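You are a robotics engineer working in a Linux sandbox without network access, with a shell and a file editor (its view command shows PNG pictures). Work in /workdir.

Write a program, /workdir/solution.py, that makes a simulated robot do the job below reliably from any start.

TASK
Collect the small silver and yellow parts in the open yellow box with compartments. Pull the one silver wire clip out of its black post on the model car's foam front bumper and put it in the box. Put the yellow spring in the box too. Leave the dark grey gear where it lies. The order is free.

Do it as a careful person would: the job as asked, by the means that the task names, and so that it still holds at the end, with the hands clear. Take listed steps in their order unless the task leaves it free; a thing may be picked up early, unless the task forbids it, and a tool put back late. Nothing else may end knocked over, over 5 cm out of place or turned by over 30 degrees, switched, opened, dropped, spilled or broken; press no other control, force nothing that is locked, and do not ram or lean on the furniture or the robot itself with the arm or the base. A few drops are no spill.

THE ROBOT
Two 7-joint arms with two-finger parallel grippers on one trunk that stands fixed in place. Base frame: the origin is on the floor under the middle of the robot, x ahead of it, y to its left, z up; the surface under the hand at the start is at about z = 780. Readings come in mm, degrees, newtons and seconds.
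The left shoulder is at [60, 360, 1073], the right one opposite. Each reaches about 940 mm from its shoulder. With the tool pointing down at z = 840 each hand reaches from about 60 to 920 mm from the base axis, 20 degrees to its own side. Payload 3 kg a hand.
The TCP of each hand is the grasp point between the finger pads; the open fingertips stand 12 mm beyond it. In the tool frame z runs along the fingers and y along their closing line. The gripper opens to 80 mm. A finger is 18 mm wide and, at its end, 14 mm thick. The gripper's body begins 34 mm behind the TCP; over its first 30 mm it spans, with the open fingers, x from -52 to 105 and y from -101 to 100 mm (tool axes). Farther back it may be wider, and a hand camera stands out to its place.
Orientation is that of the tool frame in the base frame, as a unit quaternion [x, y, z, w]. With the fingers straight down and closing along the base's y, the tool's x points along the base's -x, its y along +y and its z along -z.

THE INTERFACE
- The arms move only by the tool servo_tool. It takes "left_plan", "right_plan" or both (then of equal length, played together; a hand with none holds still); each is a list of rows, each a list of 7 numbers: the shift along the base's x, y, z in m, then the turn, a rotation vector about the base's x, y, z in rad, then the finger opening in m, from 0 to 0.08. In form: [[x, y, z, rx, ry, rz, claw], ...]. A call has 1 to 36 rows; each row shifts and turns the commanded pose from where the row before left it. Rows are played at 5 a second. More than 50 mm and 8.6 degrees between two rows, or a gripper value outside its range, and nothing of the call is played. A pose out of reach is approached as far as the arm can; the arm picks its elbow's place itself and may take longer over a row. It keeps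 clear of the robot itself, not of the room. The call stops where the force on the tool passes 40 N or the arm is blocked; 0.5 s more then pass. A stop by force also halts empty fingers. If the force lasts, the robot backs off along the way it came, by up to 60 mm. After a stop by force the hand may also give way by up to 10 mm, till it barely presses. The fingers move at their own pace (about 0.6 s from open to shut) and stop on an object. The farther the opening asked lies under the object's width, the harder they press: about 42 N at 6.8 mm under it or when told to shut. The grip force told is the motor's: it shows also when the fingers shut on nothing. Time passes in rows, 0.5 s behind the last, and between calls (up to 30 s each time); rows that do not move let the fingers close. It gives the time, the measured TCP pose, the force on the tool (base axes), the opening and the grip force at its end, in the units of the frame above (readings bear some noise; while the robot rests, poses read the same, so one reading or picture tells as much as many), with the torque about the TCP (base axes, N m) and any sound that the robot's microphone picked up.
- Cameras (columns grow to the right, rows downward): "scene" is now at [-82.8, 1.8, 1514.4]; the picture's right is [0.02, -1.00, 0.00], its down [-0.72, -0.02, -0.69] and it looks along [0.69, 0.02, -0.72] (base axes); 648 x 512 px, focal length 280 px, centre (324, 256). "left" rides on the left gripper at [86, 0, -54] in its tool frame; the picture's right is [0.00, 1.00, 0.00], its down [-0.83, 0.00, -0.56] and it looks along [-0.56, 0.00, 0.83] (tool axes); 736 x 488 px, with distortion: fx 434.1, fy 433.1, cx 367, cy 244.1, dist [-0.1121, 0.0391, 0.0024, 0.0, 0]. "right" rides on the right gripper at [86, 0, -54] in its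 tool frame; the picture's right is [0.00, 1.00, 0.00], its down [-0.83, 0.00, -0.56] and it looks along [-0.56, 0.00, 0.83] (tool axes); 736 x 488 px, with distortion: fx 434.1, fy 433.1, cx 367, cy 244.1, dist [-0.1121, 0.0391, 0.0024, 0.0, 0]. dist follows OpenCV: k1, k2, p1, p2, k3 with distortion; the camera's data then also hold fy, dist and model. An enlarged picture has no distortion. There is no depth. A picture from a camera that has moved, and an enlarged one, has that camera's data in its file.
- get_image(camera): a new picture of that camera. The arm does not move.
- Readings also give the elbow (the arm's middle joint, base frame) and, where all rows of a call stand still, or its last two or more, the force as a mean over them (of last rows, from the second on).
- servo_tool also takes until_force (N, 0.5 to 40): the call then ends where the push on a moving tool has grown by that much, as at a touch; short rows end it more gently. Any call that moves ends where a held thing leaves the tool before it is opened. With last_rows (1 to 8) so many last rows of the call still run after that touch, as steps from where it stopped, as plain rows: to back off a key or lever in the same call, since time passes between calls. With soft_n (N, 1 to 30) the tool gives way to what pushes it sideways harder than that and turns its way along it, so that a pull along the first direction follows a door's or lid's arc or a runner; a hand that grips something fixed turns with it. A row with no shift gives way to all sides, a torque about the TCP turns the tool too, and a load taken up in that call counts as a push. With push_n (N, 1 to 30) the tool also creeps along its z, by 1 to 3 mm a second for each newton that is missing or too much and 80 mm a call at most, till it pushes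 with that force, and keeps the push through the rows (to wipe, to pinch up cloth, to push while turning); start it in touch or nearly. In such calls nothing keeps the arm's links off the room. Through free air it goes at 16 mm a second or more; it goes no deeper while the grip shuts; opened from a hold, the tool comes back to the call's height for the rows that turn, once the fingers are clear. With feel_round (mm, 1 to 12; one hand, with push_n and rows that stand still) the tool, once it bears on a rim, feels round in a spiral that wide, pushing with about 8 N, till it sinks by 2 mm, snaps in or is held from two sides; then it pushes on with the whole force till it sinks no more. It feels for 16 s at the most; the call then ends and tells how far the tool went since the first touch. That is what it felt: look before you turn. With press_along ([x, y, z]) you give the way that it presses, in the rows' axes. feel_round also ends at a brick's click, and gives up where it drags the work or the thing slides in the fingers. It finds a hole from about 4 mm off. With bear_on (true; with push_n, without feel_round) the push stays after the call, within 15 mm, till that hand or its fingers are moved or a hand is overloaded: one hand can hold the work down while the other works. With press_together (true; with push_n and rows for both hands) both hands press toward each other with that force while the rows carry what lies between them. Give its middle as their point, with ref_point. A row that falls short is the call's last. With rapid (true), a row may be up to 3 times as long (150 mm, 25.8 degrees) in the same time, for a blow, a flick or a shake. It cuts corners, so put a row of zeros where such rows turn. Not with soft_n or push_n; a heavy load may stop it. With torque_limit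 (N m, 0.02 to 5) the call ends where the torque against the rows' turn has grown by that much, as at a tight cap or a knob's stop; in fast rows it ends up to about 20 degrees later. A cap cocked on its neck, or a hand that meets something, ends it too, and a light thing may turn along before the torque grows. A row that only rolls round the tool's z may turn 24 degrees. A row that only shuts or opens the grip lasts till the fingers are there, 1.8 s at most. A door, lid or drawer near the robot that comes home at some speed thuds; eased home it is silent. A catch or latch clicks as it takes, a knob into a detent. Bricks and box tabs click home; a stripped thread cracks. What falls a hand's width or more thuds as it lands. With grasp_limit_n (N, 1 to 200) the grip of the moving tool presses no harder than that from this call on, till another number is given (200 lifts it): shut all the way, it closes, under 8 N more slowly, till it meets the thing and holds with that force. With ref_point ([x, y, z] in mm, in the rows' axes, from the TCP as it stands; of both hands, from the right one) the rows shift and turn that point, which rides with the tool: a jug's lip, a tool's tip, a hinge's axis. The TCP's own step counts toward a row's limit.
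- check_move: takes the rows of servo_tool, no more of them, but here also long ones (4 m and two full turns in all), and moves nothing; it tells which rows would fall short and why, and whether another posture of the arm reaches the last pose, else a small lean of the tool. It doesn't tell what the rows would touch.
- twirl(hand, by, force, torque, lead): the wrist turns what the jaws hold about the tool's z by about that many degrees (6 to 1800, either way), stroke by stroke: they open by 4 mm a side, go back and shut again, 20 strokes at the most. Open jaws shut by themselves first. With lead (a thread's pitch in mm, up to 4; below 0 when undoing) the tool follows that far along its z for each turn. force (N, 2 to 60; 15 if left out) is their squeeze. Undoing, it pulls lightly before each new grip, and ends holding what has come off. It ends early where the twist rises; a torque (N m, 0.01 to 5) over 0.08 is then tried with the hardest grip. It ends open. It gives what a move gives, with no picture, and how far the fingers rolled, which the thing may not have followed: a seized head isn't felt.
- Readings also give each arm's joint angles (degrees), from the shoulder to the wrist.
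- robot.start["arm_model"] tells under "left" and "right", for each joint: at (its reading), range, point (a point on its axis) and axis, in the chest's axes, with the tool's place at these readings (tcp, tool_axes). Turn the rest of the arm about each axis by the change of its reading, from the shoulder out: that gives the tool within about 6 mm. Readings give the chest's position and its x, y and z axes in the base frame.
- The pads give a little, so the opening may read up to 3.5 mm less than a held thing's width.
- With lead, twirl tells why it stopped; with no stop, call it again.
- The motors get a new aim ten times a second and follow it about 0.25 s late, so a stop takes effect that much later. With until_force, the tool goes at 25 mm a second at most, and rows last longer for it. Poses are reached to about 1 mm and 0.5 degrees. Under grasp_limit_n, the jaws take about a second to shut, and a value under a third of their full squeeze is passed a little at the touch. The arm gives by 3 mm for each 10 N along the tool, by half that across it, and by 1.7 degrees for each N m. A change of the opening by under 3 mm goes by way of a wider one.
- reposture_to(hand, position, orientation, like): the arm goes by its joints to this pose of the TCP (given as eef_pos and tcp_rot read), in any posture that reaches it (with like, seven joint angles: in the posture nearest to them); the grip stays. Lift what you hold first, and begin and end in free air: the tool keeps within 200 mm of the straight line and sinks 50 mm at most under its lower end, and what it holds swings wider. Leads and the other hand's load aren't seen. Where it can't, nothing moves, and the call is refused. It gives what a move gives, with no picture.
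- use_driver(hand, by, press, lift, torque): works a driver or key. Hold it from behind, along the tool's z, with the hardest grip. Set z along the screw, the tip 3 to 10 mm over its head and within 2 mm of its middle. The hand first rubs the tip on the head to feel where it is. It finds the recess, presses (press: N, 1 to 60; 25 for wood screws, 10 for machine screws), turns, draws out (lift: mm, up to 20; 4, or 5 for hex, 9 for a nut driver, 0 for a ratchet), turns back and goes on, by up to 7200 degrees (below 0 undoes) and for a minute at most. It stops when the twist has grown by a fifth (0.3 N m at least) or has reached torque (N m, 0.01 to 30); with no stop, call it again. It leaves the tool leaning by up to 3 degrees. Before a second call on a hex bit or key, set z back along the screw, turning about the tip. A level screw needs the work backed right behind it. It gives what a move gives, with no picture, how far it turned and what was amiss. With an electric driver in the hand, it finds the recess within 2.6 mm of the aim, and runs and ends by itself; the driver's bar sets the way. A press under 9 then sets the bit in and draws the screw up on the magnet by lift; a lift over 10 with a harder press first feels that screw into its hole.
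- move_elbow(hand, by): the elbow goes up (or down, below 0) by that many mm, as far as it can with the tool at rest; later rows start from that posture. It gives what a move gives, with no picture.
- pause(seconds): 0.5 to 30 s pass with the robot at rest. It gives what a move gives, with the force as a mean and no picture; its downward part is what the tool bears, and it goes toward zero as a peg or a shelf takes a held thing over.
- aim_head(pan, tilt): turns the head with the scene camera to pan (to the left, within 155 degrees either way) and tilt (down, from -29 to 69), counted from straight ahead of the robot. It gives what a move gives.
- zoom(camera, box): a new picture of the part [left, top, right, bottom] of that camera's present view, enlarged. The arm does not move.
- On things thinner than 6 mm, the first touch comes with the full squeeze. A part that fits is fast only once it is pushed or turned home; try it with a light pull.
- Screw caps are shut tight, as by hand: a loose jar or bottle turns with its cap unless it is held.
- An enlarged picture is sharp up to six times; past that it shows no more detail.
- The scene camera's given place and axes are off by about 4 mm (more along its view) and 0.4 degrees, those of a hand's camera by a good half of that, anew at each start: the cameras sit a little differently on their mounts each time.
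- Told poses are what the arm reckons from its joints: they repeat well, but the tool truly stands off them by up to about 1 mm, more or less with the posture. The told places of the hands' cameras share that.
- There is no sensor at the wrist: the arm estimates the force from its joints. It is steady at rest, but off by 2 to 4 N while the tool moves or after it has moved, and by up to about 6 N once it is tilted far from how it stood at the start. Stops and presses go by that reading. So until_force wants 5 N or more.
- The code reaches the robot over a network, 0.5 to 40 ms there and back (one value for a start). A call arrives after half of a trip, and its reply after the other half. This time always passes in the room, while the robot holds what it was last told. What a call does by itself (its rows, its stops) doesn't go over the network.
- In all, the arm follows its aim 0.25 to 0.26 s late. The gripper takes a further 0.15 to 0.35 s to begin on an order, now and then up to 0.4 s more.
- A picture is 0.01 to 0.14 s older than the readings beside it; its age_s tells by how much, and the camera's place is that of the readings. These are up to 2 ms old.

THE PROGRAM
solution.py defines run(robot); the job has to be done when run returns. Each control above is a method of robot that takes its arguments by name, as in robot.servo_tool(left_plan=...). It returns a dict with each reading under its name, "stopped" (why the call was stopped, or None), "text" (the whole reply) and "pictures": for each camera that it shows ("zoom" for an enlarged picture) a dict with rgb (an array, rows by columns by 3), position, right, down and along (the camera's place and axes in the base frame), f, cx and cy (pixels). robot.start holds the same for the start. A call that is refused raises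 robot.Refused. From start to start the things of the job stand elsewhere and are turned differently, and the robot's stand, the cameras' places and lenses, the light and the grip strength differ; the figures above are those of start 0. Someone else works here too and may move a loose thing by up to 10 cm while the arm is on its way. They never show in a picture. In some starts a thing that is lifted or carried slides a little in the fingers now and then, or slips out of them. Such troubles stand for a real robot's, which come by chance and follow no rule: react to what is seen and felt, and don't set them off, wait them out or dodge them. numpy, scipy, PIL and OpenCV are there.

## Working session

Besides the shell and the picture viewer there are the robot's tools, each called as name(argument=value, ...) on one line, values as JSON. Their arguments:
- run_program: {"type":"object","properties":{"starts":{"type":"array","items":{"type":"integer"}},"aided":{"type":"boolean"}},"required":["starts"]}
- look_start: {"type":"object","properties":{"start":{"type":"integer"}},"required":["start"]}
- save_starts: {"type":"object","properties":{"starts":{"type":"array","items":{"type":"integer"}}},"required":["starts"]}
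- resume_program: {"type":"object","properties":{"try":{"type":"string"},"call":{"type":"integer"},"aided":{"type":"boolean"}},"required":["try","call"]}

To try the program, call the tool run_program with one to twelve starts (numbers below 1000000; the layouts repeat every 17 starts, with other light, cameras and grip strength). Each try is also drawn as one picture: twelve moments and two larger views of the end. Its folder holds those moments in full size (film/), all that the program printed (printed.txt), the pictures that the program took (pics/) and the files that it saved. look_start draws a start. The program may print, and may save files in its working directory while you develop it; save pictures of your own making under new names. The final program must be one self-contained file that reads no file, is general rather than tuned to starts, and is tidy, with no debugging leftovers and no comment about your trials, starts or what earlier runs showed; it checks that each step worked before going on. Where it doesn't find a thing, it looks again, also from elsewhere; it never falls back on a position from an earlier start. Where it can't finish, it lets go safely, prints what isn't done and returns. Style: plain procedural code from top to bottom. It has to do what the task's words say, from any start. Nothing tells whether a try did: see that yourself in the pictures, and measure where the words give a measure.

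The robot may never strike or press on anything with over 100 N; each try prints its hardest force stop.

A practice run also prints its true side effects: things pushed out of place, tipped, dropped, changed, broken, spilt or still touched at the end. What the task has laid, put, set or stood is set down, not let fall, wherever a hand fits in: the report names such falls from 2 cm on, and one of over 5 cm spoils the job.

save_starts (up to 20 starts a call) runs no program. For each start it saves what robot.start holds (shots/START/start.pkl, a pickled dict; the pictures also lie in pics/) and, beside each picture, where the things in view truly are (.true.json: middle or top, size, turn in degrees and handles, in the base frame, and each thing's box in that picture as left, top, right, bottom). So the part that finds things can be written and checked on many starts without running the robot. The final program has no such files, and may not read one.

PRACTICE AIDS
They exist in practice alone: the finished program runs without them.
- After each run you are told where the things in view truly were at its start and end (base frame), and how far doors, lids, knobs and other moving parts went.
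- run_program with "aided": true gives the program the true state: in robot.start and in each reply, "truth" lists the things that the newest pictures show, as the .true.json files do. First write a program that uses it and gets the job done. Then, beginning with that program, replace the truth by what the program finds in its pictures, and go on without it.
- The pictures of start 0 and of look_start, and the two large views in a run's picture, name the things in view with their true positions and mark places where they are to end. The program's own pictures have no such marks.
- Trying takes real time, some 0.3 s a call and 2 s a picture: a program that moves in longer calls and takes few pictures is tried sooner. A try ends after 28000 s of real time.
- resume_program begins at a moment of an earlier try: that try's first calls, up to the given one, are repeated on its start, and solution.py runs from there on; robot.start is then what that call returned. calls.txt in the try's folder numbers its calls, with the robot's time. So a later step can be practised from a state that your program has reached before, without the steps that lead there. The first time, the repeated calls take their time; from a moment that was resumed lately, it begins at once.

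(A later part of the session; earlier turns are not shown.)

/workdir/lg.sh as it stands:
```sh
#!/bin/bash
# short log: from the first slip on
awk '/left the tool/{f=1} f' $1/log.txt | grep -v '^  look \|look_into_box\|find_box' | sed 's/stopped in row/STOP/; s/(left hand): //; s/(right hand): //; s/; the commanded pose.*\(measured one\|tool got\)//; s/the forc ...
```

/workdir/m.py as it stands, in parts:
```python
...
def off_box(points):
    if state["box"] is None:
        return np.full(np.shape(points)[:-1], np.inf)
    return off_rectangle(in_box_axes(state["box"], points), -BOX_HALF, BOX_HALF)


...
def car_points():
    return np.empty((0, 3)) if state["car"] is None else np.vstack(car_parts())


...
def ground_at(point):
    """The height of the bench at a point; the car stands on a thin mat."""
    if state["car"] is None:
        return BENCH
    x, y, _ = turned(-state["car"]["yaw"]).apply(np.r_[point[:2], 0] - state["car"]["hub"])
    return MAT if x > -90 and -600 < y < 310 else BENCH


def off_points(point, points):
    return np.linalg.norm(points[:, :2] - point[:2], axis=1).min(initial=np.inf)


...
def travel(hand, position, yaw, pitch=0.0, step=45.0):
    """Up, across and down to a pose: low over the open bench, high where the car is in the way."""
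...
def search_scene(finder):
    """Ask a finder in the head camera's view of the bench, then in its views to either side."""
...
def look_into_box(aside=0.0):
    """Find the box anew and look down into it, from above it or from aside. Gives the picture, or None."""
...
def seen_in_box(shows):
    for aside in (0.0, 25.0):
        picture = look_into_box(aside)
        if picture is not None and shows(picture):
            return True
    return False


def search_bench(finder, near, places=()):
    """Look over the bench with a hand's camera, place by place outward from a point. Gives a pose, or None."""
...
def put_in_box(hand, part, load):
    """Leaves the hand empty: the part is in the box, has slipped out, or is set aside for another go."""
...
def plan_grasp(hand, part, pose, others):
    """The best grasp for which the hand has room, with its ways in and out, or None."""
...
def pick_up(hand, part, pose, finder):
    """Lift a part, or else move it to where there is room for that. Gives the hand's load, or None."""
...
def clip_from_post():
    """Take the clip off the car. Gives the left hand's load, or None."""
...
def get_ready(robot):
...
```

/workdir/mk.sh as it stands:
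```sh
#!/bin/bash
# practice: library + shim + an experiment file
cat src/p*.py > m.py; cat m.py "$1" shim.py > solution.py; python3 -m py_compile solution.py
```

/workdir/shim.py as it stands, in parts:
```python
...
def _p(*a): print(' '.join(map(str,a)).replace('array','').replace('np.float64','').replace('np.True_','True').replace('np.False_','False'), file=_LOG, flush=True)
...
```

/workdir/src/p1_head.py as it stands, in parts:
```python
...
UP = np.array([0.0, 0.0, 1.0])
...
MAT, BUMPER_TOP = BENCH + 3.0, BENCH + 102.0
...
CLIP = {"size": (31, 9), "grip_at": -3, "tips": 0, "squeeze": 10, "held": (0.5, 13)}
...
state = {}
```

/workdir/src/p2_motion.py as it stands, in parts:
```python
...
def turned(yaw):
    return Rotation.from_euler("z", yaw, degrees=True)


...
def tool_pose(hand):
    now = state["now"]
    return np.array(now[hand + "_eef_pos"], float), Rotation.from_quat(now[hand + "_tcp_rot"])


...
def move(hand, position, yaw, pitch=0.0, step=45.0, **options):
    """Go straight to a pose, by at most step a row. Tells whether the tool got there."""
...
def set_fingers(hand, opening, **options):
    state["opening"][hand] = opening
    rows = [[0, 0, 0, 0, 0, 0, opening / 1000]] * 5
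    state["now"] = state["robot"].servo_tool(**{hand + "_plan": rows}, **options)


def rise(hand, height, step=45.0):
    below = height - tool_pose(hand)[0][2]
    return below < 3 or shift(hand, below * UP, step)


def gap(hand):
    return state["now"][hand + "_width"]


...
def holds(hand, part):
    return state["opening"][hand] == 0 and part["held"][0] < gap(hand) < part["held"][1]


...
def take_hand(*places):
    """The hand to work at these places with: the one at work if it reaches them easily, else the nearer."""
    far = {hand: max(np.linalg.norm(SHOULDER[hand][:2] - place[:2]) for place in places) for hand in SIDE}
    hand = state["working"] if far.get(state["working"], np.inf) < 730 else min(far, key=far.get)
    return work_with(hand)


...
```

```bash
cd /workdir; ./lg.sh runs/018_start1 90 250
```

```text
#72 t92.7 r n18 [475.7, 128.7, 874.5] F [-1.2, 0.5, 0.3] w 0.0 12.5 q7 -15.8 STOP 15 the held thing left the tool  {'shock spring': ([514.0, -7.0, 802.0], -62.0, 0, [780.0, 825.0])}
  lower_into_box -> False 6.5s
#73 t94.0 r n4 [476.0, 127.1, 990.6] F [-1.1, -1.2, 0.1] w 0.0 12.3 q7 -18.9   
#74 t99.4 r n24 [380.1, -560.2, 1080.1] F [0.3, 0.5, 0.9] w 0.0 12.2 q7 -24.9   
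  spring_on_bench -> {'at': ([513.2,  -2.8, 780. ]), 'yaw': None} 0.1s
#78 t104.7 l n21 [544.1, -28.0, 991.1] F [-0.4, 2.6, 2.3] w 14.7 0.1 q7 5.6   
  plan_grasp -> {'position': ([513.2,  -2.8, 823. ]), 'yaw': (-38.67899849078941), 'pitch': 0, 'opening': 36, 'square': True, 'kind': (0, 0), 'tips': 31, 'lead': ([0., 0., 0.]), 'way_out': ([73.9, 30.6,  0. ])} 0.2s
#82 t107.6 l n5 [544.2, -27.8, 991.4] F [-0.8, 0.9, 3.5] w 41.6 0.1 q7 5.6   
#83 t109.3 l n6 [513.8, -2.3, 930.3] F [-0.2, -0.5, 2.8] w 41.6 0.1 q7 5.0   
  spring_on_bench -> {'at': ([512.7,  -8. , 780. ]), 'yaw': None} 0.2s
  plan_grasp -> {'position': ([512.7,  -8. , 823. ]), 'yaw': (-39.110103728804916), 'pitch': 0, 'opening': 36, 'square': True, 'kind': (0, 0), 'tips': 31, 'lead': ([0., 0., 0.]), 'way_out': ([-56.6,  56.6,   0. ])} 0.4s
#87 t112.1 l n5 [513.8, -2.5, 930.5] F [-0.4, -0.1, 2.3] w 41.6 0.1 q7 5.0   
#88 t113.0 l n2 [512.5, -8.8, 874.6] F [1.1, 0.2, 3.9] w 41.6 0.0 q7 7.3   
#89 t113.8 l n1 [512.6, -7.3, 859.5] F [-1.2, -0.8, 4.2] w 41.6 0.1 q7 7.8   
  spring_on_bench -> {'at': ([512.5,  -8.1, 780. ]), 'yaw': None} 0.1s
  plan_grasp -> {'position': ([512.5,  -8.1, 823. ]), 'yaw': (-39.12342943367409), 'pitch': 0, 'opening': 36, 'square': True, 'kind': (0, 0), 'tips': 31, 'lead': ([0., 0., 0.]), 'way_out': ([-56.6,  56.6,   0. ])} 0.3s
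#93 t116.7 l n5 [512.6, -7.4, 859.7] F [0.2, 0.3, 1.9] w 35.5 0.1 q7 8.2   
#94 t117.7 l n2 [512.5, -7.9, 842.7] F [-1.0, -0.6, 3.4] w 35.5 0.0 q7 8.4   
#95 t119.2 l n5 [512.8, -8.0, 823.9] F [-1.2, -0.7, 3.8] w 35.5 0.0 q7 9.6   
#96 t121.5 l n5 [512.8, -8.0, 823.9] F [0.4, 0.0, 4.1] w 23.0 13.9 q7 9.6   {'shock spring': ([513.0, -7.0, 803.0], -61.0, 0, [780.0, 825.0])}
#97 t122.8 l n4 [512.3, -8.1, 874.4] F [-0.7, 0.6, 0.1] w 23.0 13.8 q7 7.7   {'shock spring': ([513.0, -7.0, 853.0], -61.0, 0, [830.0, 876.0])}
  plan_spot -> (([457.5, 194.6, 826.5]), (-92.38291347687824)) 0.5s
#99 t125.3 l n11 [469.1, 153.1, 875.9] F [-0.6, -0.4, 2.2] w 0.0 8.6 q7 -52.2 STOP 10 the held thing left the tool  {'shock spring': ([465.0, 44.0, 790.0], -58.0, 90, [775.0, 806.0])}
  lower_into_box -> False 4.8s
#100 t126.6 l n4 [469.3, 152.4, 989.5] F [-0.9, -0.2, 0.8] w 0.0 7.7 q7 -58.8   
#101 t130.6 l n17 [380.1, 560.5, 1079.6] F [-0.7, -0.4, 3.2] w 0.0 7.4 q7 -31.9   
  spring_on_bench -> {'at': ([463.7,  49.1, 780. ]), 'yaw': (31.68910598518864)} 0.2s
#105 t135.8 l n19 [495.6, 24.2, 991.7] F [0.2, 1.0, 3.5] w 0.0 8.6 q7 10.7   
  plan_grasp -> {'position': ([463.7,  49.1, 798. ]), 'yaw': (31.689105985188604), 'pitch': 0, 'opening': (36.0), 'square': True, 'kind': (0, 0), 'tips': 6, 'lead': ([0., 0., 0.]), 'way_out': ([-30.6, -73.9,   0. ])} 0.3s
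#109 t138.8 l n5 [495.6, 24.3, 991.8] F [-0.3, 1.2, 3.1] w 41.9 0.1 q7 10.6   
#110 t142.4 l n15 [464.2, 48.7, 930.1] F [-0.6, 0.9, 4.6] w 41.9 0.0 q7 73.1   
  spring_on_bench -> {'at': ([463.5,  43.4, 780. ]), 'yaw': (31.596948826011605)} 0.1s
  plan_grasp -> {'position': ([463.5,  43.4, 798. ]), 'yaw': (31.596948826011555), 'pitch': 0, 'opening': (36.0), 'square': True, 'kind': (0, 0), 'tips': 6, 'lead': ([0., 0., 0.]), 'way_out': ([-30.6, -73.9,   0. ])} 0.3s
#114 t145.2 l n5 [464.0, 48.6, 930.1] F [0.1, 1.6, 3.3] w 41.9 0.0 q7 73.0   
#115 t146.1 l n2 [463.7, 43.7, 875.0] F [0.1, -0.4, 3.7] w 41.9 0.0 q7 79.1   
#116 t146.8 l n1 [462.9, 43.4, 860.0] F [-0.2, 2.1, 4.1] w 41.9 0.0 q7 81.1   
  spring_on_bench -> {'at': ([463.4,  43.6, 780. ]), 'yaw': (31.61918583151052)} 0.1s
  plan_grasp -> {'position': ([463.4,  43.6, 798. ]), 'yaw': (31.61918583151055), 'pitch': 0, 'opening': (36.0), 'square': True, 'kind': (0, 0), 'tips': 6, 'lead': ([0., 0., 0.]), 'way_out': ([-30.6, -73.9,   0. ])} 0.4s
#120 t150.5 l n5 [463.0, 43.7, 860.0] F [-0.3, 0.0, 3.7] w 35.8 0.0 q7 81.1   
#121 t151.4 l n2 [463.4, 42.9, 841.8] F [0.7, 1.2, 3.2] w 35.8 0.0 q7 82.8   
#122 t154.2 l n11 [463.6, 44.8, 797.7] F [-0.8, 0.3, 5.6] w 35.8 0.0 q7 87.4   
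#123 t156.5 l n5 [463.6, 44.7, 797.7] F [0.3, 0.7, 3.2] w 23.0 12.5 q7 87.7   {'shock spring': ([464.0, 45.0, 791.0], -58.0, 90, [775.0, 806.0])}
#124 t158.2 l n6 [463.8, 45.0, 874.7] F [-0.4, 1.2, 0.1] w 23.0 13.1 q7 79.7   {'shock spring': ([465.0, 46.0, 868.0], -58.0, 90, [852.0, 883.0])}
  plan_spot -> (([508.6, 233. , 808.5]), (-2.382913476878173)) 1.5s
#126 t161.3 l n9 [508.4, 232.6, 875.3] F [-0.4, -0.5, 1.5] w 23.0 12.5 q7 19.2   {'shock spring': ([509.0, 234.0, 868.0], -92.0, 90, [853.0, 883.0])}
#129 t163.6 l n3 [509.2, 232.8, 843.9] F [-1.0, -0.1, 5.7] w 23.0 13.0 q7 23.4   {'shock spring': ([510.0, 234.0, 837.0], -91.0, 90, [821.0, 852.0])}
#130 t165.9 l n9 [509.1, 233.2, 809.2] F [0.3, 0.3, 3.7] w 23.0 13.2 q7 29.2   {'shock spring': ([509.0, 234.0, 802.0], -93.0, 90, [787.0, 817.0])}
#131 t167.8 l n5 [509.2, 233.2, 809.2] F [0.1, 0.7, 4.1] w 27.8 0.0 q7 29.2   {'shock spring': ([512.0, 236.0, 797.0], -101.0, 85, [780.0, 815.0])}
#132 t169.7 l n7 [509.0, 232.9, 874.7] F [-1.3, 0.3, 0.6] w 27.8 0.0 q7 19.0   {'body clip': ([518.0, 249.0, 785.0], -92.0, 81, [777.0, 792.0]), 'shock spring': ([511.0, 241.0, 796.0], -96.0, 90, [781.0, 810.0])}
  lower_into_box -> True 17.4s
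#133 t171.1 l n4 [509.0, 232.8, 989.8] F [-0.5, 1.5, 1.6] w 27.8 0.1 q7 8.6   
#134 t174.2 l n13 [380.5, 560.0, 1079.5] F [-0.3, -1.1, 2.4] w 27.8 0.1 q7 -32.5   
  spring_on_bench -> None 0.3s
  spring_on_bench -> None 0.0s
  spring_on_bench -> None 0.5s
  spring_on_bench -> None 0.6s
  spring_on_bench -> None 0.5s
  spring_on_bench -> None 0.7s
  spring_on_bench -> None 0.2s
  spring_on_bench -> None 0.0s
  spring_on_bench -> None 0.1s
#152 t185.5 l n14 [515.7, 186.5, 994.9] F [-0.7, 2.0, 3.3] w 27.8 0.0 q7 4.8   
  spring_in_box -> True 0.0s
#155 t190.3 l n14 [380.0, 559.6, 1080.0] F [-1.5, 0.3, 2.1] w 27.8 0.1 q7 -32.6   
END {'front left body pad': ([840.0, 87.0, 922.0], None, None, None), 'body clip': ([518.0, 249.0, 785.0], -92.0, 81, [777.0, 792.0]), 'parts tray': ([479.0, 201.0, 795.0], 88.0, 0, [780.0, 811.0]), 'shock spring': ([511.0, 241.0, 796.0], -96.0, 90, 
```

```bash
cd /workdir; cat > e_rec.py <<'E'

KINDS = ['car', 'box', 'car', 'gear', 'car', 'brush', 'bumper', 'car']
def true_of(name):
    return np.array(_T[name][0])
def lay(hand, part, kind, rng):
    hub = state["car"]["hub"]; car = car_points()
    for _ in range(400):
        if kind == 'car':
            at = hub + [rng.uniform(-70, 90), rng.uniform(-20, 190), 0]
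            d = off_points(at, car)
            if not 16 < d < 45 or (at[0] > hub[0] and at[1] < hub[1] + 110): continue
        elif kind == 'box':
            at = np.r_[state["box"][:2] + rng.uniform(-120, 120, 2), 0]
            if not part['size'][1]/2+8 < off_box(at) < part['size'][1]/2+16 or at[0] < hub[0] - 350: continue
        elif kind == 'gear':
            at = hub + [-240, -314, 0] + turned(rng.uniform(0, 360)).apply([38+part['size'][1]/2, 0, 0])
        elif kind == 'brush':
            at = hub + [rng.uniform(-60, 60), 235, 0]
        elif kind == 'bumper':
            at = hub + [rng.uniform(25, 50), rng.uniform(88, 98), 0]
        at[2] = BUMPER_TOP if kind == 'bumper' else ground_at(at)
        h = hand
        g = plan_grasp(h, part, {"at": at, "yaw": rng.uniform(0, 360)}, np.empty((0, 3)))
        if g is None or g['opening'] > part['size'][0] + 22: continue
        up = (14 if g['pitch'] else 4) * UP
        a = g['yaw'], g['pitch']
        travel(h, g['position'] + g['lead'] + 50 * UP, *a)
        move(h, g['position'] + g['lead'] + up, *a, 6, until_force=6)
        if g['lead'].any(): move(h, g['position'] + up, *a, 6, until_force=6)
        set_fingers(h, part['size'][1] + 12)
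        state["last_seen"] = tool_pose(h)[0]
        if g['lead'].any(): move(h, g['position'] + g['lead'] + up, *a, 6, until_force=6)
        rise(h, 920, 15)
        return
def run(robot):
    get_ready(robot); state["car"] = search_scene(find_car); look_into_box()
    rng = np.random.default_rng(int(abs(state["box"][0]) * 1000))
    state["tried"] = []; hand = "left"; load = clip_from_post(); hub = state["car"]["hub"]
    bumper = np.r_[(hub + [50, 90, 0])[:2], BUMPER_TOP]
    first = rng.integers(len(KINDS))
    for k in range(6):
        kind = KINDS[(first + k) % len(KINDS)]
        state["last_seen"] = tool_pose(hand)[0]
        if holds(hand, CLIP): lay(hand, CLIP, kind, rng)
        else: kind = 'slipped'
        _p('CASE', kind, true_of('body clip') - hub * [1, 1, 0], _T['body clip'][1:3], 'offbox', off_box(true_of('body clip')))
        for n in range(6):
            pose = search_bench(clip_on_bench, state["last_seen"], [bumper])
            _p('RES found', pose and pose['at'] - true_of('body clip'))
            if pose is None: return
            hand = take_hand(pose["at"], state["box"]); load = pick_up(hand, CLIP, pose, clip_on_bench)
            _p('RES pick', hand, state['tried'], load is not None, gap(hand), true_of('body clip') - hub * [1, 1, 0])
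            if load is not None: break
        else: return
    put_in_box(hand, CLIP, load); _p('RES in box', seen_in_box(clip_in_box), true_of('body clip'))
E
./mk.sh e_rec.py
```

```text
(no output)
```

run_program(starts=[0,2,3], aided=true)

```text
start 0: the program ran to its end; ended at 183 s after 174 calls; force stops 0; side effects: none; picture: runs/019_start0/film.png
truly, at the start (base frame, mm): front left body pad middle [740.0, 187.0, 922.0], turned to -0.0 degrees (shut -12.0, open 12.0); body clip middle [736.0, 187.0, 912.0], turned -90.0 degrees; parts tray middle [382.0, 7.0, 795.0], turned -89.0 degrees; shock spring middle [470.0, -110.0, 802.0], turned -90.0 degrees; rear left body pad middle [700.0, -284.0, 955.0], turned to -0.0 degrees (shut -12.0, open 12.0); rear left wheel nut middle [650.0, -226.0, 880.0], turned -90.0 degrees; rear left wheel hub middle [662.0, -226.0, 880.0], turned to 0.0 degrees (shut 0.0, open 360.0); rear left wheel middle [672.0, -226.0, 880.0], turned -90.0 degrees; rear left tyre warmer middle [671.0, -226.0, 879.0], turned -90.0 degrees; black battery plug middle [738.0, -54.0, 888.0], turned -90.0 degrees; black battery lead middle [786.0, -31.0, 923.0]; left battery strap middle [753.0, -115.0, 881.0], turned to -0.0 degrees (shut 0.0, open 100.0); motor fan rotor middle [729.0, 0.0, 876.0], turned to 0.0 degrees (shut 0.0, open 360.0); dusting brush middle [680.0, 390.0, 791.0], turned -4.0 degrees; battery pack middle [753.0, -120.0, 867.0], turned -90.0 degrees; front left wheel nut middle [650.0, 104.0, 880.0], turned -90.0 degrees
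truly, at the end (base frame, mm): front left body pad middle [740.0, 187.0, 922.0], turned to 4.1 degrees (shut -12.0, open 12.0); body clip middle [465.0, -8.0, 781.0], turned 105.0 degrees; parts tray middle [382.0, 7.0, 795.0], turned -89.0 degrees; shock spring middle [470.0, -110.0, 802.0], turned -90.0 degrees; socket screw middle [435.0, 15.0, 786.0], turned 93.0 degrees; socket screw middle [433.0, -42.0, 786.0], turned -84.0 degrees; socket screw middle [413.0, 67.0, 786.0], turned 22.0 degrees; front left wheel nut middle [650.0, 104.0, 880.0], turned -90.0 degrees; front left wheel hub middle [662.0, 104.0, 880.0], turned to -0.0 degrees (shut 0.0, open 360.0); front left wheel middle [672.0, 104.0, 880.0], turned -90.0 degrees; front left tyre warmer middle [672.0, 104.0, 879.0], turned -90.0 degrees; pinion gear middle [410.0, -210.0, 787.0], turned -90.0 degrees; motor fan rotor middle [729.0, 0.0, 876.0], turned to -0.0 degrees (shut 0.0, open 360.0); leaf crumb middle [621.0, 200.0, 784.0], turned -112.0 degrees; rear left wheel middle [672.0, -226.0, 880.0], turned -90.0 degrees; rear left tyre warmer middle [671.0, -226.0, 879.0], turned -90.0 degrees
truly, parts that move: front left body pad turns from -12 (shut) to 12 (open) degrees: -0 at the start, -0 to 4.1 on the way, 4.1 at the end; rear left body pad turns from -12 (shut) to 12 (open) degrees: -0 at the start, -0 to -0 on the way, -0 at the end; rear left wheel hub turns from 0 (shut) to 360 (open) degrees: 0 at the start, 0 to 0 on the way, 0 at the end; left battery strap turns from 0 (shut) to 100 (open) degrees: -0 at the start, -0 to -0 on the way, -0 at the end; motor fan rotor turns from 0 (shut) to 360 (open) degrees: 0 at the start, 0 to 0 on the way, -0 at the end; front left wheel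 hub turns from 0 (shut) to 360 (open) degrees: -0 at the start, -0 to -0 on the way, -0 at the end; front left steering knuckle turns from -18 (shut) to 18 (open) degrees: 0 at the start, 0 to 0 on the way, 0 at the end; middle body pad turns from -4 (shut) to 44 (open) degrees: -0 at the start, -0 to -0 on the way, -0 at the end

start 2: the program ran to its end; ended at 303 s after 214 calls; force stops 1, the hardest at 40 N; side effects: none; picture: runs/019_start2/film.png
truly, at the start (base frame, mm): front left body pad middle [790.0, 137.0, 922.0], turned to -0.0 degrees (shut -12.0, open 12.0); body clip middle [786.0, 137.0, 912.0], turned -90.0 degrees; parts tray middle [407.0, 228.0, 795.0], turned -42.0 degrees; shock spring middle [520.0, -160.0, 802.0], turned -90.0 degrees; rear left body pad middle [750.0, -334.0, 955.0], turned to -0.0 degrees (shut -12.0, open 12.0); rear left wheel nut middle [700.0, -276.0, 880.0], turned -90.0 degrees; rear left wheel hub middle [711.0, -276.0, 880.0], turned to 0.0 degrees (shut 0.0, open 360.0); rear left wheel middle [722.0, -276.0, 880.0], turned -90.0 degrees; black battery plug middle [788.0, -104.0, 888.0], turned -90.0 degrees; rear left tyre warmer middle [721.0, -276.0, 879.0], turned -90.0 degrees; black battery lead middle [836.0, -81.0, 923.0]; left battery strap middle [803.0, -165.0, 881.0], turned to -0.0 degrees (shut 0.0, open 100.0); battery pack middle [803.0, -170.0, 867.0], turned -90.0 degrees; motor fan rotor middle [779.0, -50.0, 876.0], turned to 0.0 degrees (shut 0.0, open 360.0); red battery lead middle [875.0, -93.0, 911.0]; front left wheel nut middle [700.0, 54.0, 880.0], turned -90.0 degrees
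truly, at the end (base frame, mm): front left body pad middle [790.0, 137.0, 922.0], turned to 0.4 degrees (shut -12.0, open 12.0); body clip middle [663.0, 197.0, 787.0], turned -53.0 degrees; parts tray middle [407.0, 228.0, 795.0], turned -42.0 degrees; shock spring middle [520.0, -160.0, 802.0], turned -90.0 degrees; leaf crumb middle [734.0, 193.0, 784.0], turned -112.0 degrees; leaf crumb middle [671.0, 150.0, 784.0], turned -112.0 degrees; dusting brush middle [730.0, 340.0, 791.0], turned -4.0 degrees; plastic shaving middle [776.0, 171.0, 784.0], turned -140.0 degrees; front left wheel nut middle [700.0, 54.0, 880.0], turned -90.0 degrees; front left wheel hub middle [712.0, 54.0, 880.0], turned to -0.0 degrees (shut 0.0, open 360.0); front left wheel middle [722.0, 54.0, 880.0], turned -90.0 degrees; front left tyre warmer middle [722.0, 54.0, 879.0], turned -90.0 degrees; front left steering knuckle middle [732.0, 54.0, 882.0], turned to 0.0 degrees (shut -18.0, open 18.0); sponge middle [710.0, 460.0, 796.0]; middle body pad middle [851.0, 49.0, 943.0], turned to -0.0 degrees (shut -4.0, open 44.0); motor fan rotor middle [779.0, -50.0, 876.0], turned to 0.0 degrees (shut 0.0, open 360.0)
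truly, parts that move: front left body pad turns from -12 (shut) to 12 (open) degrees: -0 at the start, -0 to 0.4 on the way, 0.4 at the end; rear left body pad turns from -12 (shut) to 12 (open) degrees: -0 at the start, -0 to -0 on the way, -0 at the end; rear left wheel hub turns from 0 (shut) to 360 (open) degrees: 0 at the start, 0 to 0 on the way, 0 at the end; left battery strap turns from 0 (shut) to 100 (open) degrees: -0 at the start, -0 to -0 on the way, -0 at the end; motor fan rotor turns from 0 (shut) to 360 (open) degrees: 0 at the start, 0 to 0 on the way, 0 at the end; front left wheel hub turns from 0 (shut) to 360 (open) degrees: -0 at the start, -0 to -0 on the way, -0 at the end; front left steering knuckle turns from -18 (shut) to 18 (open) degrees: 0 at the start, 0 to 0 on the way, 0 at the end; middle body pad turns from -4 (shut) to 44 (open) degrees: -0 at the start, -0 to -0 on the way, -0 at the end

start 3: the program ran to its end; ended at 253 s after 259 calls; force stops 0; side effects: none; picture: runs/019_start3/film.png
truly, at the start (base frame, mm): front left body pad middle [840.0, 137.0, 922.0], turned to -0.0 degrees (shut -12.0, open 12.0); body clip middle [836.0, 137.0, 912.0], turned -90.0 degrees; parts tray middle [416.0, -99.0, 795.0], turned -144.0 degrees; shock spring middle [570.0, -160.0, 802.0], turned -90.0 degrees; rear left body pad middle [800.0, -334.0, 955.0], turned to -0.0 degrees (shut -12.0, open 12.0); rear left wheel nut middle [750.0, -276.0, 880.0], turned -90.0 degrees; rear left wheel hub middle [762.0, -276.0, 880.0], turned to 0.0 degrees (shut 0.0, open 360.0); rear left wheel middle [772.0, -276.0, 880.0], turned -90.0 degrees; rear left tyre warmer middle [772.0, -276.0, 879.0], turned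 -90.0 degrees; pinion gear middle [510.0, -260.0, 787.0], turned -90.0 degrees; front left wheel nut middle [750.0, 54.0, 880.0], turned -90.0 degrees; front left wheel hub middle [762.0, 54.0, 880.0], turned to -0.0 degrees (shut 0.0, open 360.0); front left wheel middle [772.0, 54.0, 880.0], turned -90.0 degrees; front left tyre warmer middle [772.0, 54.0, 879.0], turned -90.0 degrees; dry grass stalk middle [697.0, -347.0, 784.0], turned -112.0 degrees; front left steering knuckle middle [782.0, 54.0, 882.0], turned to 0.0 degrees (shut -18.0, open 18.0)
truly, at the end (base frame, mm): front left body pad middle [840.0, 137.0, 922.0], turned to 1.9 degrees (shut -12.0, open 12.0); body clip middle [818.0, 143.0, 884.0], turned 180.0 degrees; parts tray middle [416.0, -99.0, 795.0], turned -144.0 degrees; shock spring middle [570.0, -160.0, 802.0], turned -90.0 degrees; middle body pad middle [901.0, 50.0, 943.0], turned to -0.0 degrees (shut -4.0, open 44.0); front left steering knuckle middle [782.0, 54.0, 882.0], turned to 0.0 degrees (shut -18.0, open 18.0); front left wheel middle [772.0, 54.0, 880.0], turned -90.0 degrees; front left wheel hub middle [762.0, 54.0, 880.0], turned to -0.0 degrees (shut 0.0, open 360.0); front left wheel nut middle [750.0, 54.0, 880.0], turned -90.0 degrees; front left tyre warmer middle [771.0, 54.0, 879.0], turned -90.0 degrees; front right body pad middle [960.0, 137.0, 922.0], turned to -0.0 degrees (shut -12.0, open 12.0); car power button middle [937.0, 14.0, 902.0], slid to -0.0 (shut 0.0, open 2.0); motor fan rotor middle [829.0, -50.0, 876.0], turned to 0.0 degrees (shut 0.0, open 360.0); black battery lead middle [886.0, -81.0, 923.0]; model race car middle [897.0, -97.0, 949.0], turned -90.0 degrees; plastic shaving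 middle [826.0, 171.0, 784.0], turned -140.0 degrees
truly, parts that move: front left body pad turns from -12 (shut) to 12 (open) degrees: -0 at the start, -0 to 2 on the way, 1.9 at the end; rear left body pad turns from -12 (shut) to 12 (open) degrees: -0 at the start, -0 to -0 on the way, -0 at the end; rear left wheel hub turns from 0 (shut) to 360 (open) degrees: 0 at the start, 0 to 0 on the way, 0 at the end; front left wheel hub turns from 0 (shut) to 360 (open) degrees: -0 at the start, -0 to -0 on the way, -0 at the end; front left steering knuckle turns from -18 (shut) to 18 (open) degrees: 0 at the start, 0 to 0 on the way, 0 at the end; left battery strap turns from 0 (shut) to 100 (open) degrees: -0 at the start, -0 to -0 on the way, -0 at the end; motor fan rotor turns from 0 (shut) to 360 (open) degrees: 0 at the start, 0 to 0 on the way, 0 at the end; middle body pad turns from -4 (shut) to 44 (open) degrees: -0 at the start, -0 to -0 on the way, -0 at the end
```

```bash
cd /workdir; for r in runs/019_*; do echo == $r; grep 'CASE\|RES' $r/log.txt; done
```

```text
== runs/019_start0
CASE gear [-184.8 -112.2  781. ] (105.0, 81) offbox 19.453265107880597
RES found [ 1.4  0.6 -1. ]
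RES pick right [] False 29.1 [-184.8 -112.2  781. ]
RES found [ 1.4  1.  -1. ]
RES pick right [] False 29.1 [-184.8 -112.2  781. ]
RES found [ 1.4  1.  -1. ]
RES pick right [] False 23.0 [-184.8 -112.2  781. ]
RES found [ 1.  1. -1.]
RES pick right [] False 29.1 [-184.8 -112.2  781. ]
RES found [ 1.4  1.  -1. ]
RES pick right [] False 23.0 [-184.8 -112.2  781. ]
RES found [ 1.4  1.  -1. ]
RES pick right [] False 29.1 [-184.8 -112.2  781. ]
== runs/019_start2
CASE box [-290.8  301.8  781. ] (-37.0, 81) offbox 33.53554695484628
RES found [ 0.1 -1.3 -1. ]
RES pick left [] True 2.0 [-287.8  302.8  867. ]
CASE car [-13.8 113.8 787. ] (53.0, 112) offbox 185.5395068360824
RES found [-0.8 -0.3 -4. ]
RES pick left [(0, 22)] False 20.1 [-12.8 112.8 787. ]
RES found [-1.4 -0.6 -4. ]
RES pick left [(0, 22), (15, 22)] False 20.1 [-12.8 111.8 787. ]
RES found [-0.7 -0.8 -4. ]
RES pick left [(0, 22), (15, 22), (345, 22)] False 20.1 [-11.8 111.8 787. ]
RES found [-0.9 -0.8 -4. ]
RES pick left [(0, 22), (15, 22), (345, 22), (30, 22)] False 20.1 [ -7.8 119.8 787. ]
RES found [-0.4 -0.9 -4. ]
RES pick left [(0, 22), (15, 22), (345, 22), (30, 22), (315, 22)] False 20.1 [-25.8 121.8 787. ]
RES found [ 0.6  0.1 -4. ]
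RES pick left [(0, 22), (15, 22), (345, 22), (30, 22), (315, 22), (90, 22)] False 20.1 [-36.8 143.8 787. ]
== runs/019_start3
CASE bumper [ 29.8  86.5 884. ] (-141.0, 81) offbox 354.611021020693
RES found [-1.3  0.7 -2. ]
RES pick left [(0, 0)] False 19.9 [ 41.8  89.5 884. ]
RES found [-0.9  1.3 -2. ]
RES pick left [(0, 0), (285, 22)] False 19.9 [ 43.8  86.5 884. ]
RES found [-0.1  1.1 -2. ]
RES pick left [(0, 0), (285, 22), (315, 22)] False 20.3 [ 54.8  80.5 884. ]
RES found [-0.3  1.5 -2. ]
RES pick left [(0, 0), (285, 22), (315, 22), (180, -42)] False 19.9 [ 69.8  89.5 884. ]
RES found [-1.7  0.5 -2. ]
RES pick left [(0, 0), (285, 22), (315, 22), (180, -42)] False 19.9 [ 69.8  89.5 884. ]
RES found [-0.9  0.9 -2. ]
RES pick left [(0, 0), (285, 22), (315, 22), (180, -42)] False 19.9 [ 69.8  89.5 884. ]
```

```bash
cd /workdir; cat > lg.sh <<'E'
#!/bin/bash
# short log: run, start pattern, lines, width
awk "/$2/{f=1} f" $1/log.txt | grep -v '^  look \|look_into_box\|find_box' | sed "s/stopped in row/STOP/; s/(left hand): //; s/(right hand): //; s/; the commanded pose.*\(measured one\|tool got\)//; s/the force on the tool changed by as much as was asked/touch/; s/'//g; s/  */ /g; s/\([0-9]\.[0-9]\)[0-9]\{4,\}/\1/g" | cut -c1-${4:-230} | head -${3:-70}
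E
./lg.sh runs/019_start0 CASE 22; echo; ./lg.sh runs/019_start2 'CASE car' 24; grep -B4 -A3 'passed its limit' runs/019_start2/log.txt | cut -c1-250;  echo; ./lg.sh runs/019_start3 'CASE' 30
```

```text
CASE gear [-184.8 -112.2 781. ] (105.0, 81) offbox 19.4
#39 t65.7 l n11 [439.1, -199.0, 991.4] F [0.1, -0.8, 0.2] w 21.0 0.1 q7 8.3 
 match_clip -> [(0.33, ([ 490. , -104.2]), (276.0)), (0.3, ([317.6, -66.2]), (180.0)), (0.18, ([ 409.2, -221.4]), (264.0))] 1.2s
 clip_on_bench -> None 1.2s
#43 t69.1 l n4 [348.8, -202.1, 991.0] F [2.1, -0.1, -0.1] w 21.0 0.0 q7 11.0 
 match_clip -> [(0.24, ([ 405.6, -203.8]), (78.0)), (0.17, ([319.2, -66.6]), (102.0)), (0.11, ([423.2, -73. ]), (156.0))] 1.2s
 clip_on_bench -> None 1.2s
#46 t77.1 l n26 [380.1, 560.2, 1080.3] F [0.4, -1.2, -0.6] w 21.0 0.1 q7 -27.7 
#48 t79.4 r n9 [456.6, -323.0, 991.4] F [-0.1, -3.2, 1.9] w 80.0 0.0 q7 0.4 
 match_clip -> [(0.2, ([ 398.8, -227.8]), (228.0)), (0.19, ([ 489.2, -362.6]), (282.0)), (0.16, ([ 492. , -419.4]), (264.0))] 1.2s
 clip_on_bench -> None 1.2s
#52 t84.6 r n12 [445.7, 22.1, 991.1] F [0.4, -2.2, -1.3] w 80.0 0.1 q7 2.4 
 match_clip -> [(0.77, ([466. , -7.8]), (198.0)), (0.34, ([ 470.4, -104.6]), (36.0)), (0.24, ([322.8, 93.8]), (354.0))] 1.0s
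 match_clip -> [(0.75, ([466.4, -7.4]), (192.0))] 0.1s
 clip_on_bench -> {at: ([466.4, -7.4, 780. ]), yaw: (192.0)} 4.4s
RES found [ 1.4 0.6 -1. ]
#58 t88.7 r n2 [497.1, 17.0, 991.0] F [-1.2, -1.3, 0.3] w 80.0 0.1 q7 1.5 
 plan_grasp -> {position: ([469.3, -6.8, 792. ]), yaw: (11.9), pitch: 0, opening: (23.0), square: True, kind: (180, 0), tips: 0, lead: ([0., 0., 0.]), way_out: ([80., 0., 0.])} 0.3s
#62 t92.0 r n5 [496.8, 17.2, 991.0] F [-0.8, -1.2, 0.2] w 29.1 0.1 q7 1.6 
#63 t94.3 r n9 [469.2, -6.3, 930.2] F [1.4, -0.1, 1.4] w 29.1 0.1 q7 29.6 
 match_clip -> [(0.56, ([466., -7.]), (198.0)), (0.48, ([452.8, 45.4]), (282.0)), (0.46, ([454.8, -45. ]), (282.0))] 0.4s
 match_clip -> [(0.53, ([466.4, -6.6]), (198.0))] 0.1s

CASE car [-13.8 113.8 787. ] (53.0, 112) offbox 185.5
#77 t101.7 l n3 [674.6, 171.1, 990.5] F [0.3, 0.2, 0.9] w 21.1 0.1 q7 5.4 
#78 t104.4 l n11 [713.2, 159.1, 990.4] F [2.7, -1.1, -0.6] w 21.1 0.1 q7 5.9 
 match_clip -> [(0.84, ([684.8, 166.3]), (324.0)), (0.18, ([738. , 202.7]), (252.0)), (0.17, ([727.6, 92.3]), (306.0))] 1.3s
 match_clip -> [(0.87, ([685.2, 166.7]), (324.0))] 0.1s
 clip_on_bench -> {at: ([685.2, 166.7, 783. ]), yaw: (324.0)} 4.5s
RES found [-0.8 -0.3 -4. ]
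 check left hand would fall short: row 1 (row 1: the arm is stretched; short by 10.0 mm and 0.0 degrees; no clear posture reaches the last pose from here; it
#85 t109.1 l n3 [711.7, 158.8, 1005.1] F [1.3, -1.8, 3.0] w 21.1 0.0 q7 9.1 
 plan_grasp -> {position: ([678.7, 171.4, 797.1]), yaw: (-36.0), pitch: 22, opening: (23.0), square: False, kind: (0, 22), tips: 0, lead: ([-56.6, 56.6, 9. ]), way_out: ([-56.6, 56.6, 0. ])} 0.5s
#89 t111.9 l n5 [711.7, 158.5, 1004.4] F [1.3, -0.7, 1.8] w 23.0 0.0 q7 9.2 
#90 t114.2 l n9 [622.3, 227.7, 876.0] F [1.6, -1.6, -1.8] w 23.0 0.1 q7 -12.1 
#91 t115.0 l n1 [622.5, 227.4, 856.0] F [0.2, -0.3, -1.2] w 23.0 0.0 q7 -10.3 
#92 t118.1 l n13 [622.3, 227.7, 806.0] F [0.1, -1.4, 0.9] w 23.0 0.1 q7 -8.5 
#93 t122.6 l n20 [678.8, 172.7, 806.5] F [0.4, -0.4, -0.3] w 23.0 0.1 q7 -5.8 
#94 t124.1 l n4 [677.9, 170.7, 797.8] F [0.2, -0.6, -0.9] w 23.0 0.0 q7 -5.4 STOP 4 touch 
#95 t126.6 l n5 [678.4, 171.4, 799.1] F [0.5, -0.2, 3.3] w 0.0 17.0 q7 -5.7 {body clip: ([686.0, 166.0, 787.0], 54.0, 115, [777.0, 797.0])}
#96 t127.3 l n1 [678.3, 171.2, 801.1] F [-1.3, 1.0, -0.6] w 0.0 15.9 q7 -5.5 {body clip: ([687.0, 166.0, 787.0], 55.0, 112, [778.0, 796.0])}
#97 t131.1 l n16 [622.6, 228.7, 801.8] F [-0.5, -2.8, -0.7] w 0.0 16.5 q7 -8.7 
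#98 t131.8 l n1 [621.9, 227.9, 799.2] F [0.2, -2.7, -1.0] w 0.0 16.4 q7 -8.6 
#99 t133.5 l n5 [622.0, 227.9, 799.2] F [0.3, -2.5, -1.3] w 20.1 0.1 q7 -8.6 
#100 t135.6 l n8 [621.8, 228.3, 874.3] F [-0.4, 0.0, 0.9] w 20.1 0.1 q7 -12.4 
RES pick left [(0, 22)] False 20.1 [-12.8 112.8 787. ]
#102 t138.4 l n11 [692.3, 186.7, 991.9] F [0.9, -1.0, 0.1] w 20.1 0.1 q7 8.2 
  clip_on_bench -> {'at': ([408.7, 355.3, 780. ]), 'yaw': (54.0)} 3.4s
  plan_grasp -> {'position': ([406.9, 352.9, 792. ]), 'yaw': (54.0), 'pitch': 0, 'opening': (23.0), 'square': True, 'kind': (0, 0), 'tips': 0, 'lead': ([0., 0., 0.]), 'way_out': ([56.6, 56.6,  0. ])} 0.4s
#65 t80.1 l n5 [406.4, 351.9, 859.5] F [1.7, -0.8, 1.3] w 23.0 0.1 q7 54.2   
#66 t81.0 l n2 [406.5, 352.9, 841.9] F [1.3, -0.8, 1.9] w 23.0 0.0 q7 54.6   
#67 t84.4 l n14 [406.9, 352.8, 792.7] F [2.7, -4.6, 0.9] w 23.0 0.2 q7 60.9 stopped in row 14 (left hand): the force on the tool passed its limit at 40 N (the readings are from after the stop); the commanded pose is now the measured one  
#68 t87.1 l n5 [406.9, 352.8, 792.6] F [2.4, -4.4, 0.4] w 2.0 9.3 q7 60.9   {'body clip': ([412.0, 356.0, 785.0], 63.0, 83, [777.0, 792.0])}
#69 t89.0 l n7 [406.8, 353.0, 874.9] F [-0.3, -2.3, -0.1] w 2.0 9.0 q7 53.4   {'body clip': ([412.0, 356.0, 867.0], 63.0, 83, [859.0, 875.0])}
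RES pick left [] True 2.0 [-287.8  302.8  867. ]

CASE bumper [ 29.8 86.5 884. ] (-141.0, 81) offbox 354.6
 check left hand would fall short: row 2, 3 (row 2: the arm is stretched; short by 18.0 mm and 9.0 degrees; no clear posture reaches the last pose from here)
 check left hand would fall short: row 2 (row 2: the arm is stretched; short by 25.0 mm and 10.0 degrees; no clear posture reaches the last pose from here; i
#44 t63.0 l n3 [767.5, 150.9, 989.4] F [-0.9, -0.1, 1.2] w 20.7 0.1 q7 -27.4 
#45 t65.0 l n7 [742.5, 158.8, 1003.2] F [0.5, -1.5, -0.5] w 20.7 0.0 q7 3.1 
 match_clip -> [(0.48, ([829.7, 175. ]), (228.0)), (0.26, ([857.7, 87.8]), (276.0)), (0.24, ([721.7, 160.2]), (258.0))] 1.2s
 match_clip -> [(0.51, ([825.3, 173.4]), (228.0))] 0.1s
 clip_on_bench -> None 5.3s
 check left hand would fall short: row 1, 2 (row 1: the arm is stretched; short by 19.0 mm and 4.0 degrees; no clear posture reaches the last pose from here)
 check left hand would fall short: row 2 (row 2: the arm is stretched; short by 67.0 mm and 8.0 degrees; no clear posture reaches the last pose from here)
#53 t69.8 l n4 [771.4, 150.6, 1105.6] F [1.1, -0.5, 1.0] w 20.7 0.1 q7 2.6 
 match_clip -> [(0.79, ([775.9, 140.3]), (306.0)), (0.55, ([897.1, 141.9]), (258.0)), (0.35, ([849.1, 129.5]), (306.0))] 1.2s
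 match_clip -> [(0.8, ([776.7, 140.7]), (312.0))] 0.2s
 clip_on_bench -> {at: ([776.7, 140.7, 882. ]), yaw: (312.0)} 6.0s
RES found [-1.3 0.7 -2. ]
 check left hand would fall short: row 1, 2 (row 1: the arm is stretched; short by 18.0 mm and 10.0 degrees; no clear posture reaches the last pose from here
 check left hand would fall short: row 1 (row 1: the arm is stretched; short by 27.0 mm and 11.0 degrees; no clear posture reaches the last pose from here)
#61 t74.2 l n1 [750.6, 147.9, 1106.2] F [1.0, 0.0, -0.9] w 20.7 0.1 q7 3.0 
 plan_grasp -> {position: ([766.6, 151.8, 894. ]), yaw: (-48.0), pitch: 0, opening: (23.0), square: False, kind: (0, 0), tips: 0, lead: ([0., 0., 0.]), way_out: ([-56.6, 56.6, 0. ])} 0.5s
#65 t77.0 l n5 [750.5, 148.0, 1106.2] F [0.0, -1.3, 0.1] w 22.6 0.1 q7 2.9 
#66 t78.9 l n7 [767.1, 152.3, 990.5] F [-0.3, -2.4, 0.2] w 22.6 0.0 q7 -26.7 
#67 t79.8 l n2 [766.3, 152.3, 943.7] F [0.1, 1.2, 0.9] w 22.6 0.2 q7 -25.4 
#68 t83.3 l n14 [766.5, 152.4, 894.8] F [0.4, 0.3, 1.1] w 22.6 0.0 q7 -25.0 STOP 14 touch 
#69 t86.0 l n5 [766.6, 152.5, 894.9] F [0.0, 0.3, 0.0] w 0.0 9.6 q7 -25.0 {body clip: ([790.0, 143.0, 884.0], -90.0, 81, [876.0, 891.0])}
#70 t88.0 l n5 [766.6, 152.5, 894.9] F [-0.2, -0.8, -0.5] w 19.9 0.0 q7 -25.0 
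RES pick left [(0, 0)] False 19.9 [ 41.8 89.5 884. ]
 check left hand would fall short: row 2, 3 (row 2: the arm is stretched; short by 26.0 mm and 10.0 degrees; no clear posture reaches the last pose from here
 check left hand would fall short: row 2 (row 2: the arm is stretched; short by 39.0 mm and 12.0 degrees; no clear posture reaches the last pose from here; i
#74 t89.4 l n4 [766.2, 151.8, 990.0] F [-0.9, -1.8, 2.1] w 19.9 0.0 q7 -26.0 
#75 t91.3 l n7 [750.7, 148.7, 1003.3] F [0.1, -1.3, 0.5] w 19.9 0.0 q7 3.4 
```

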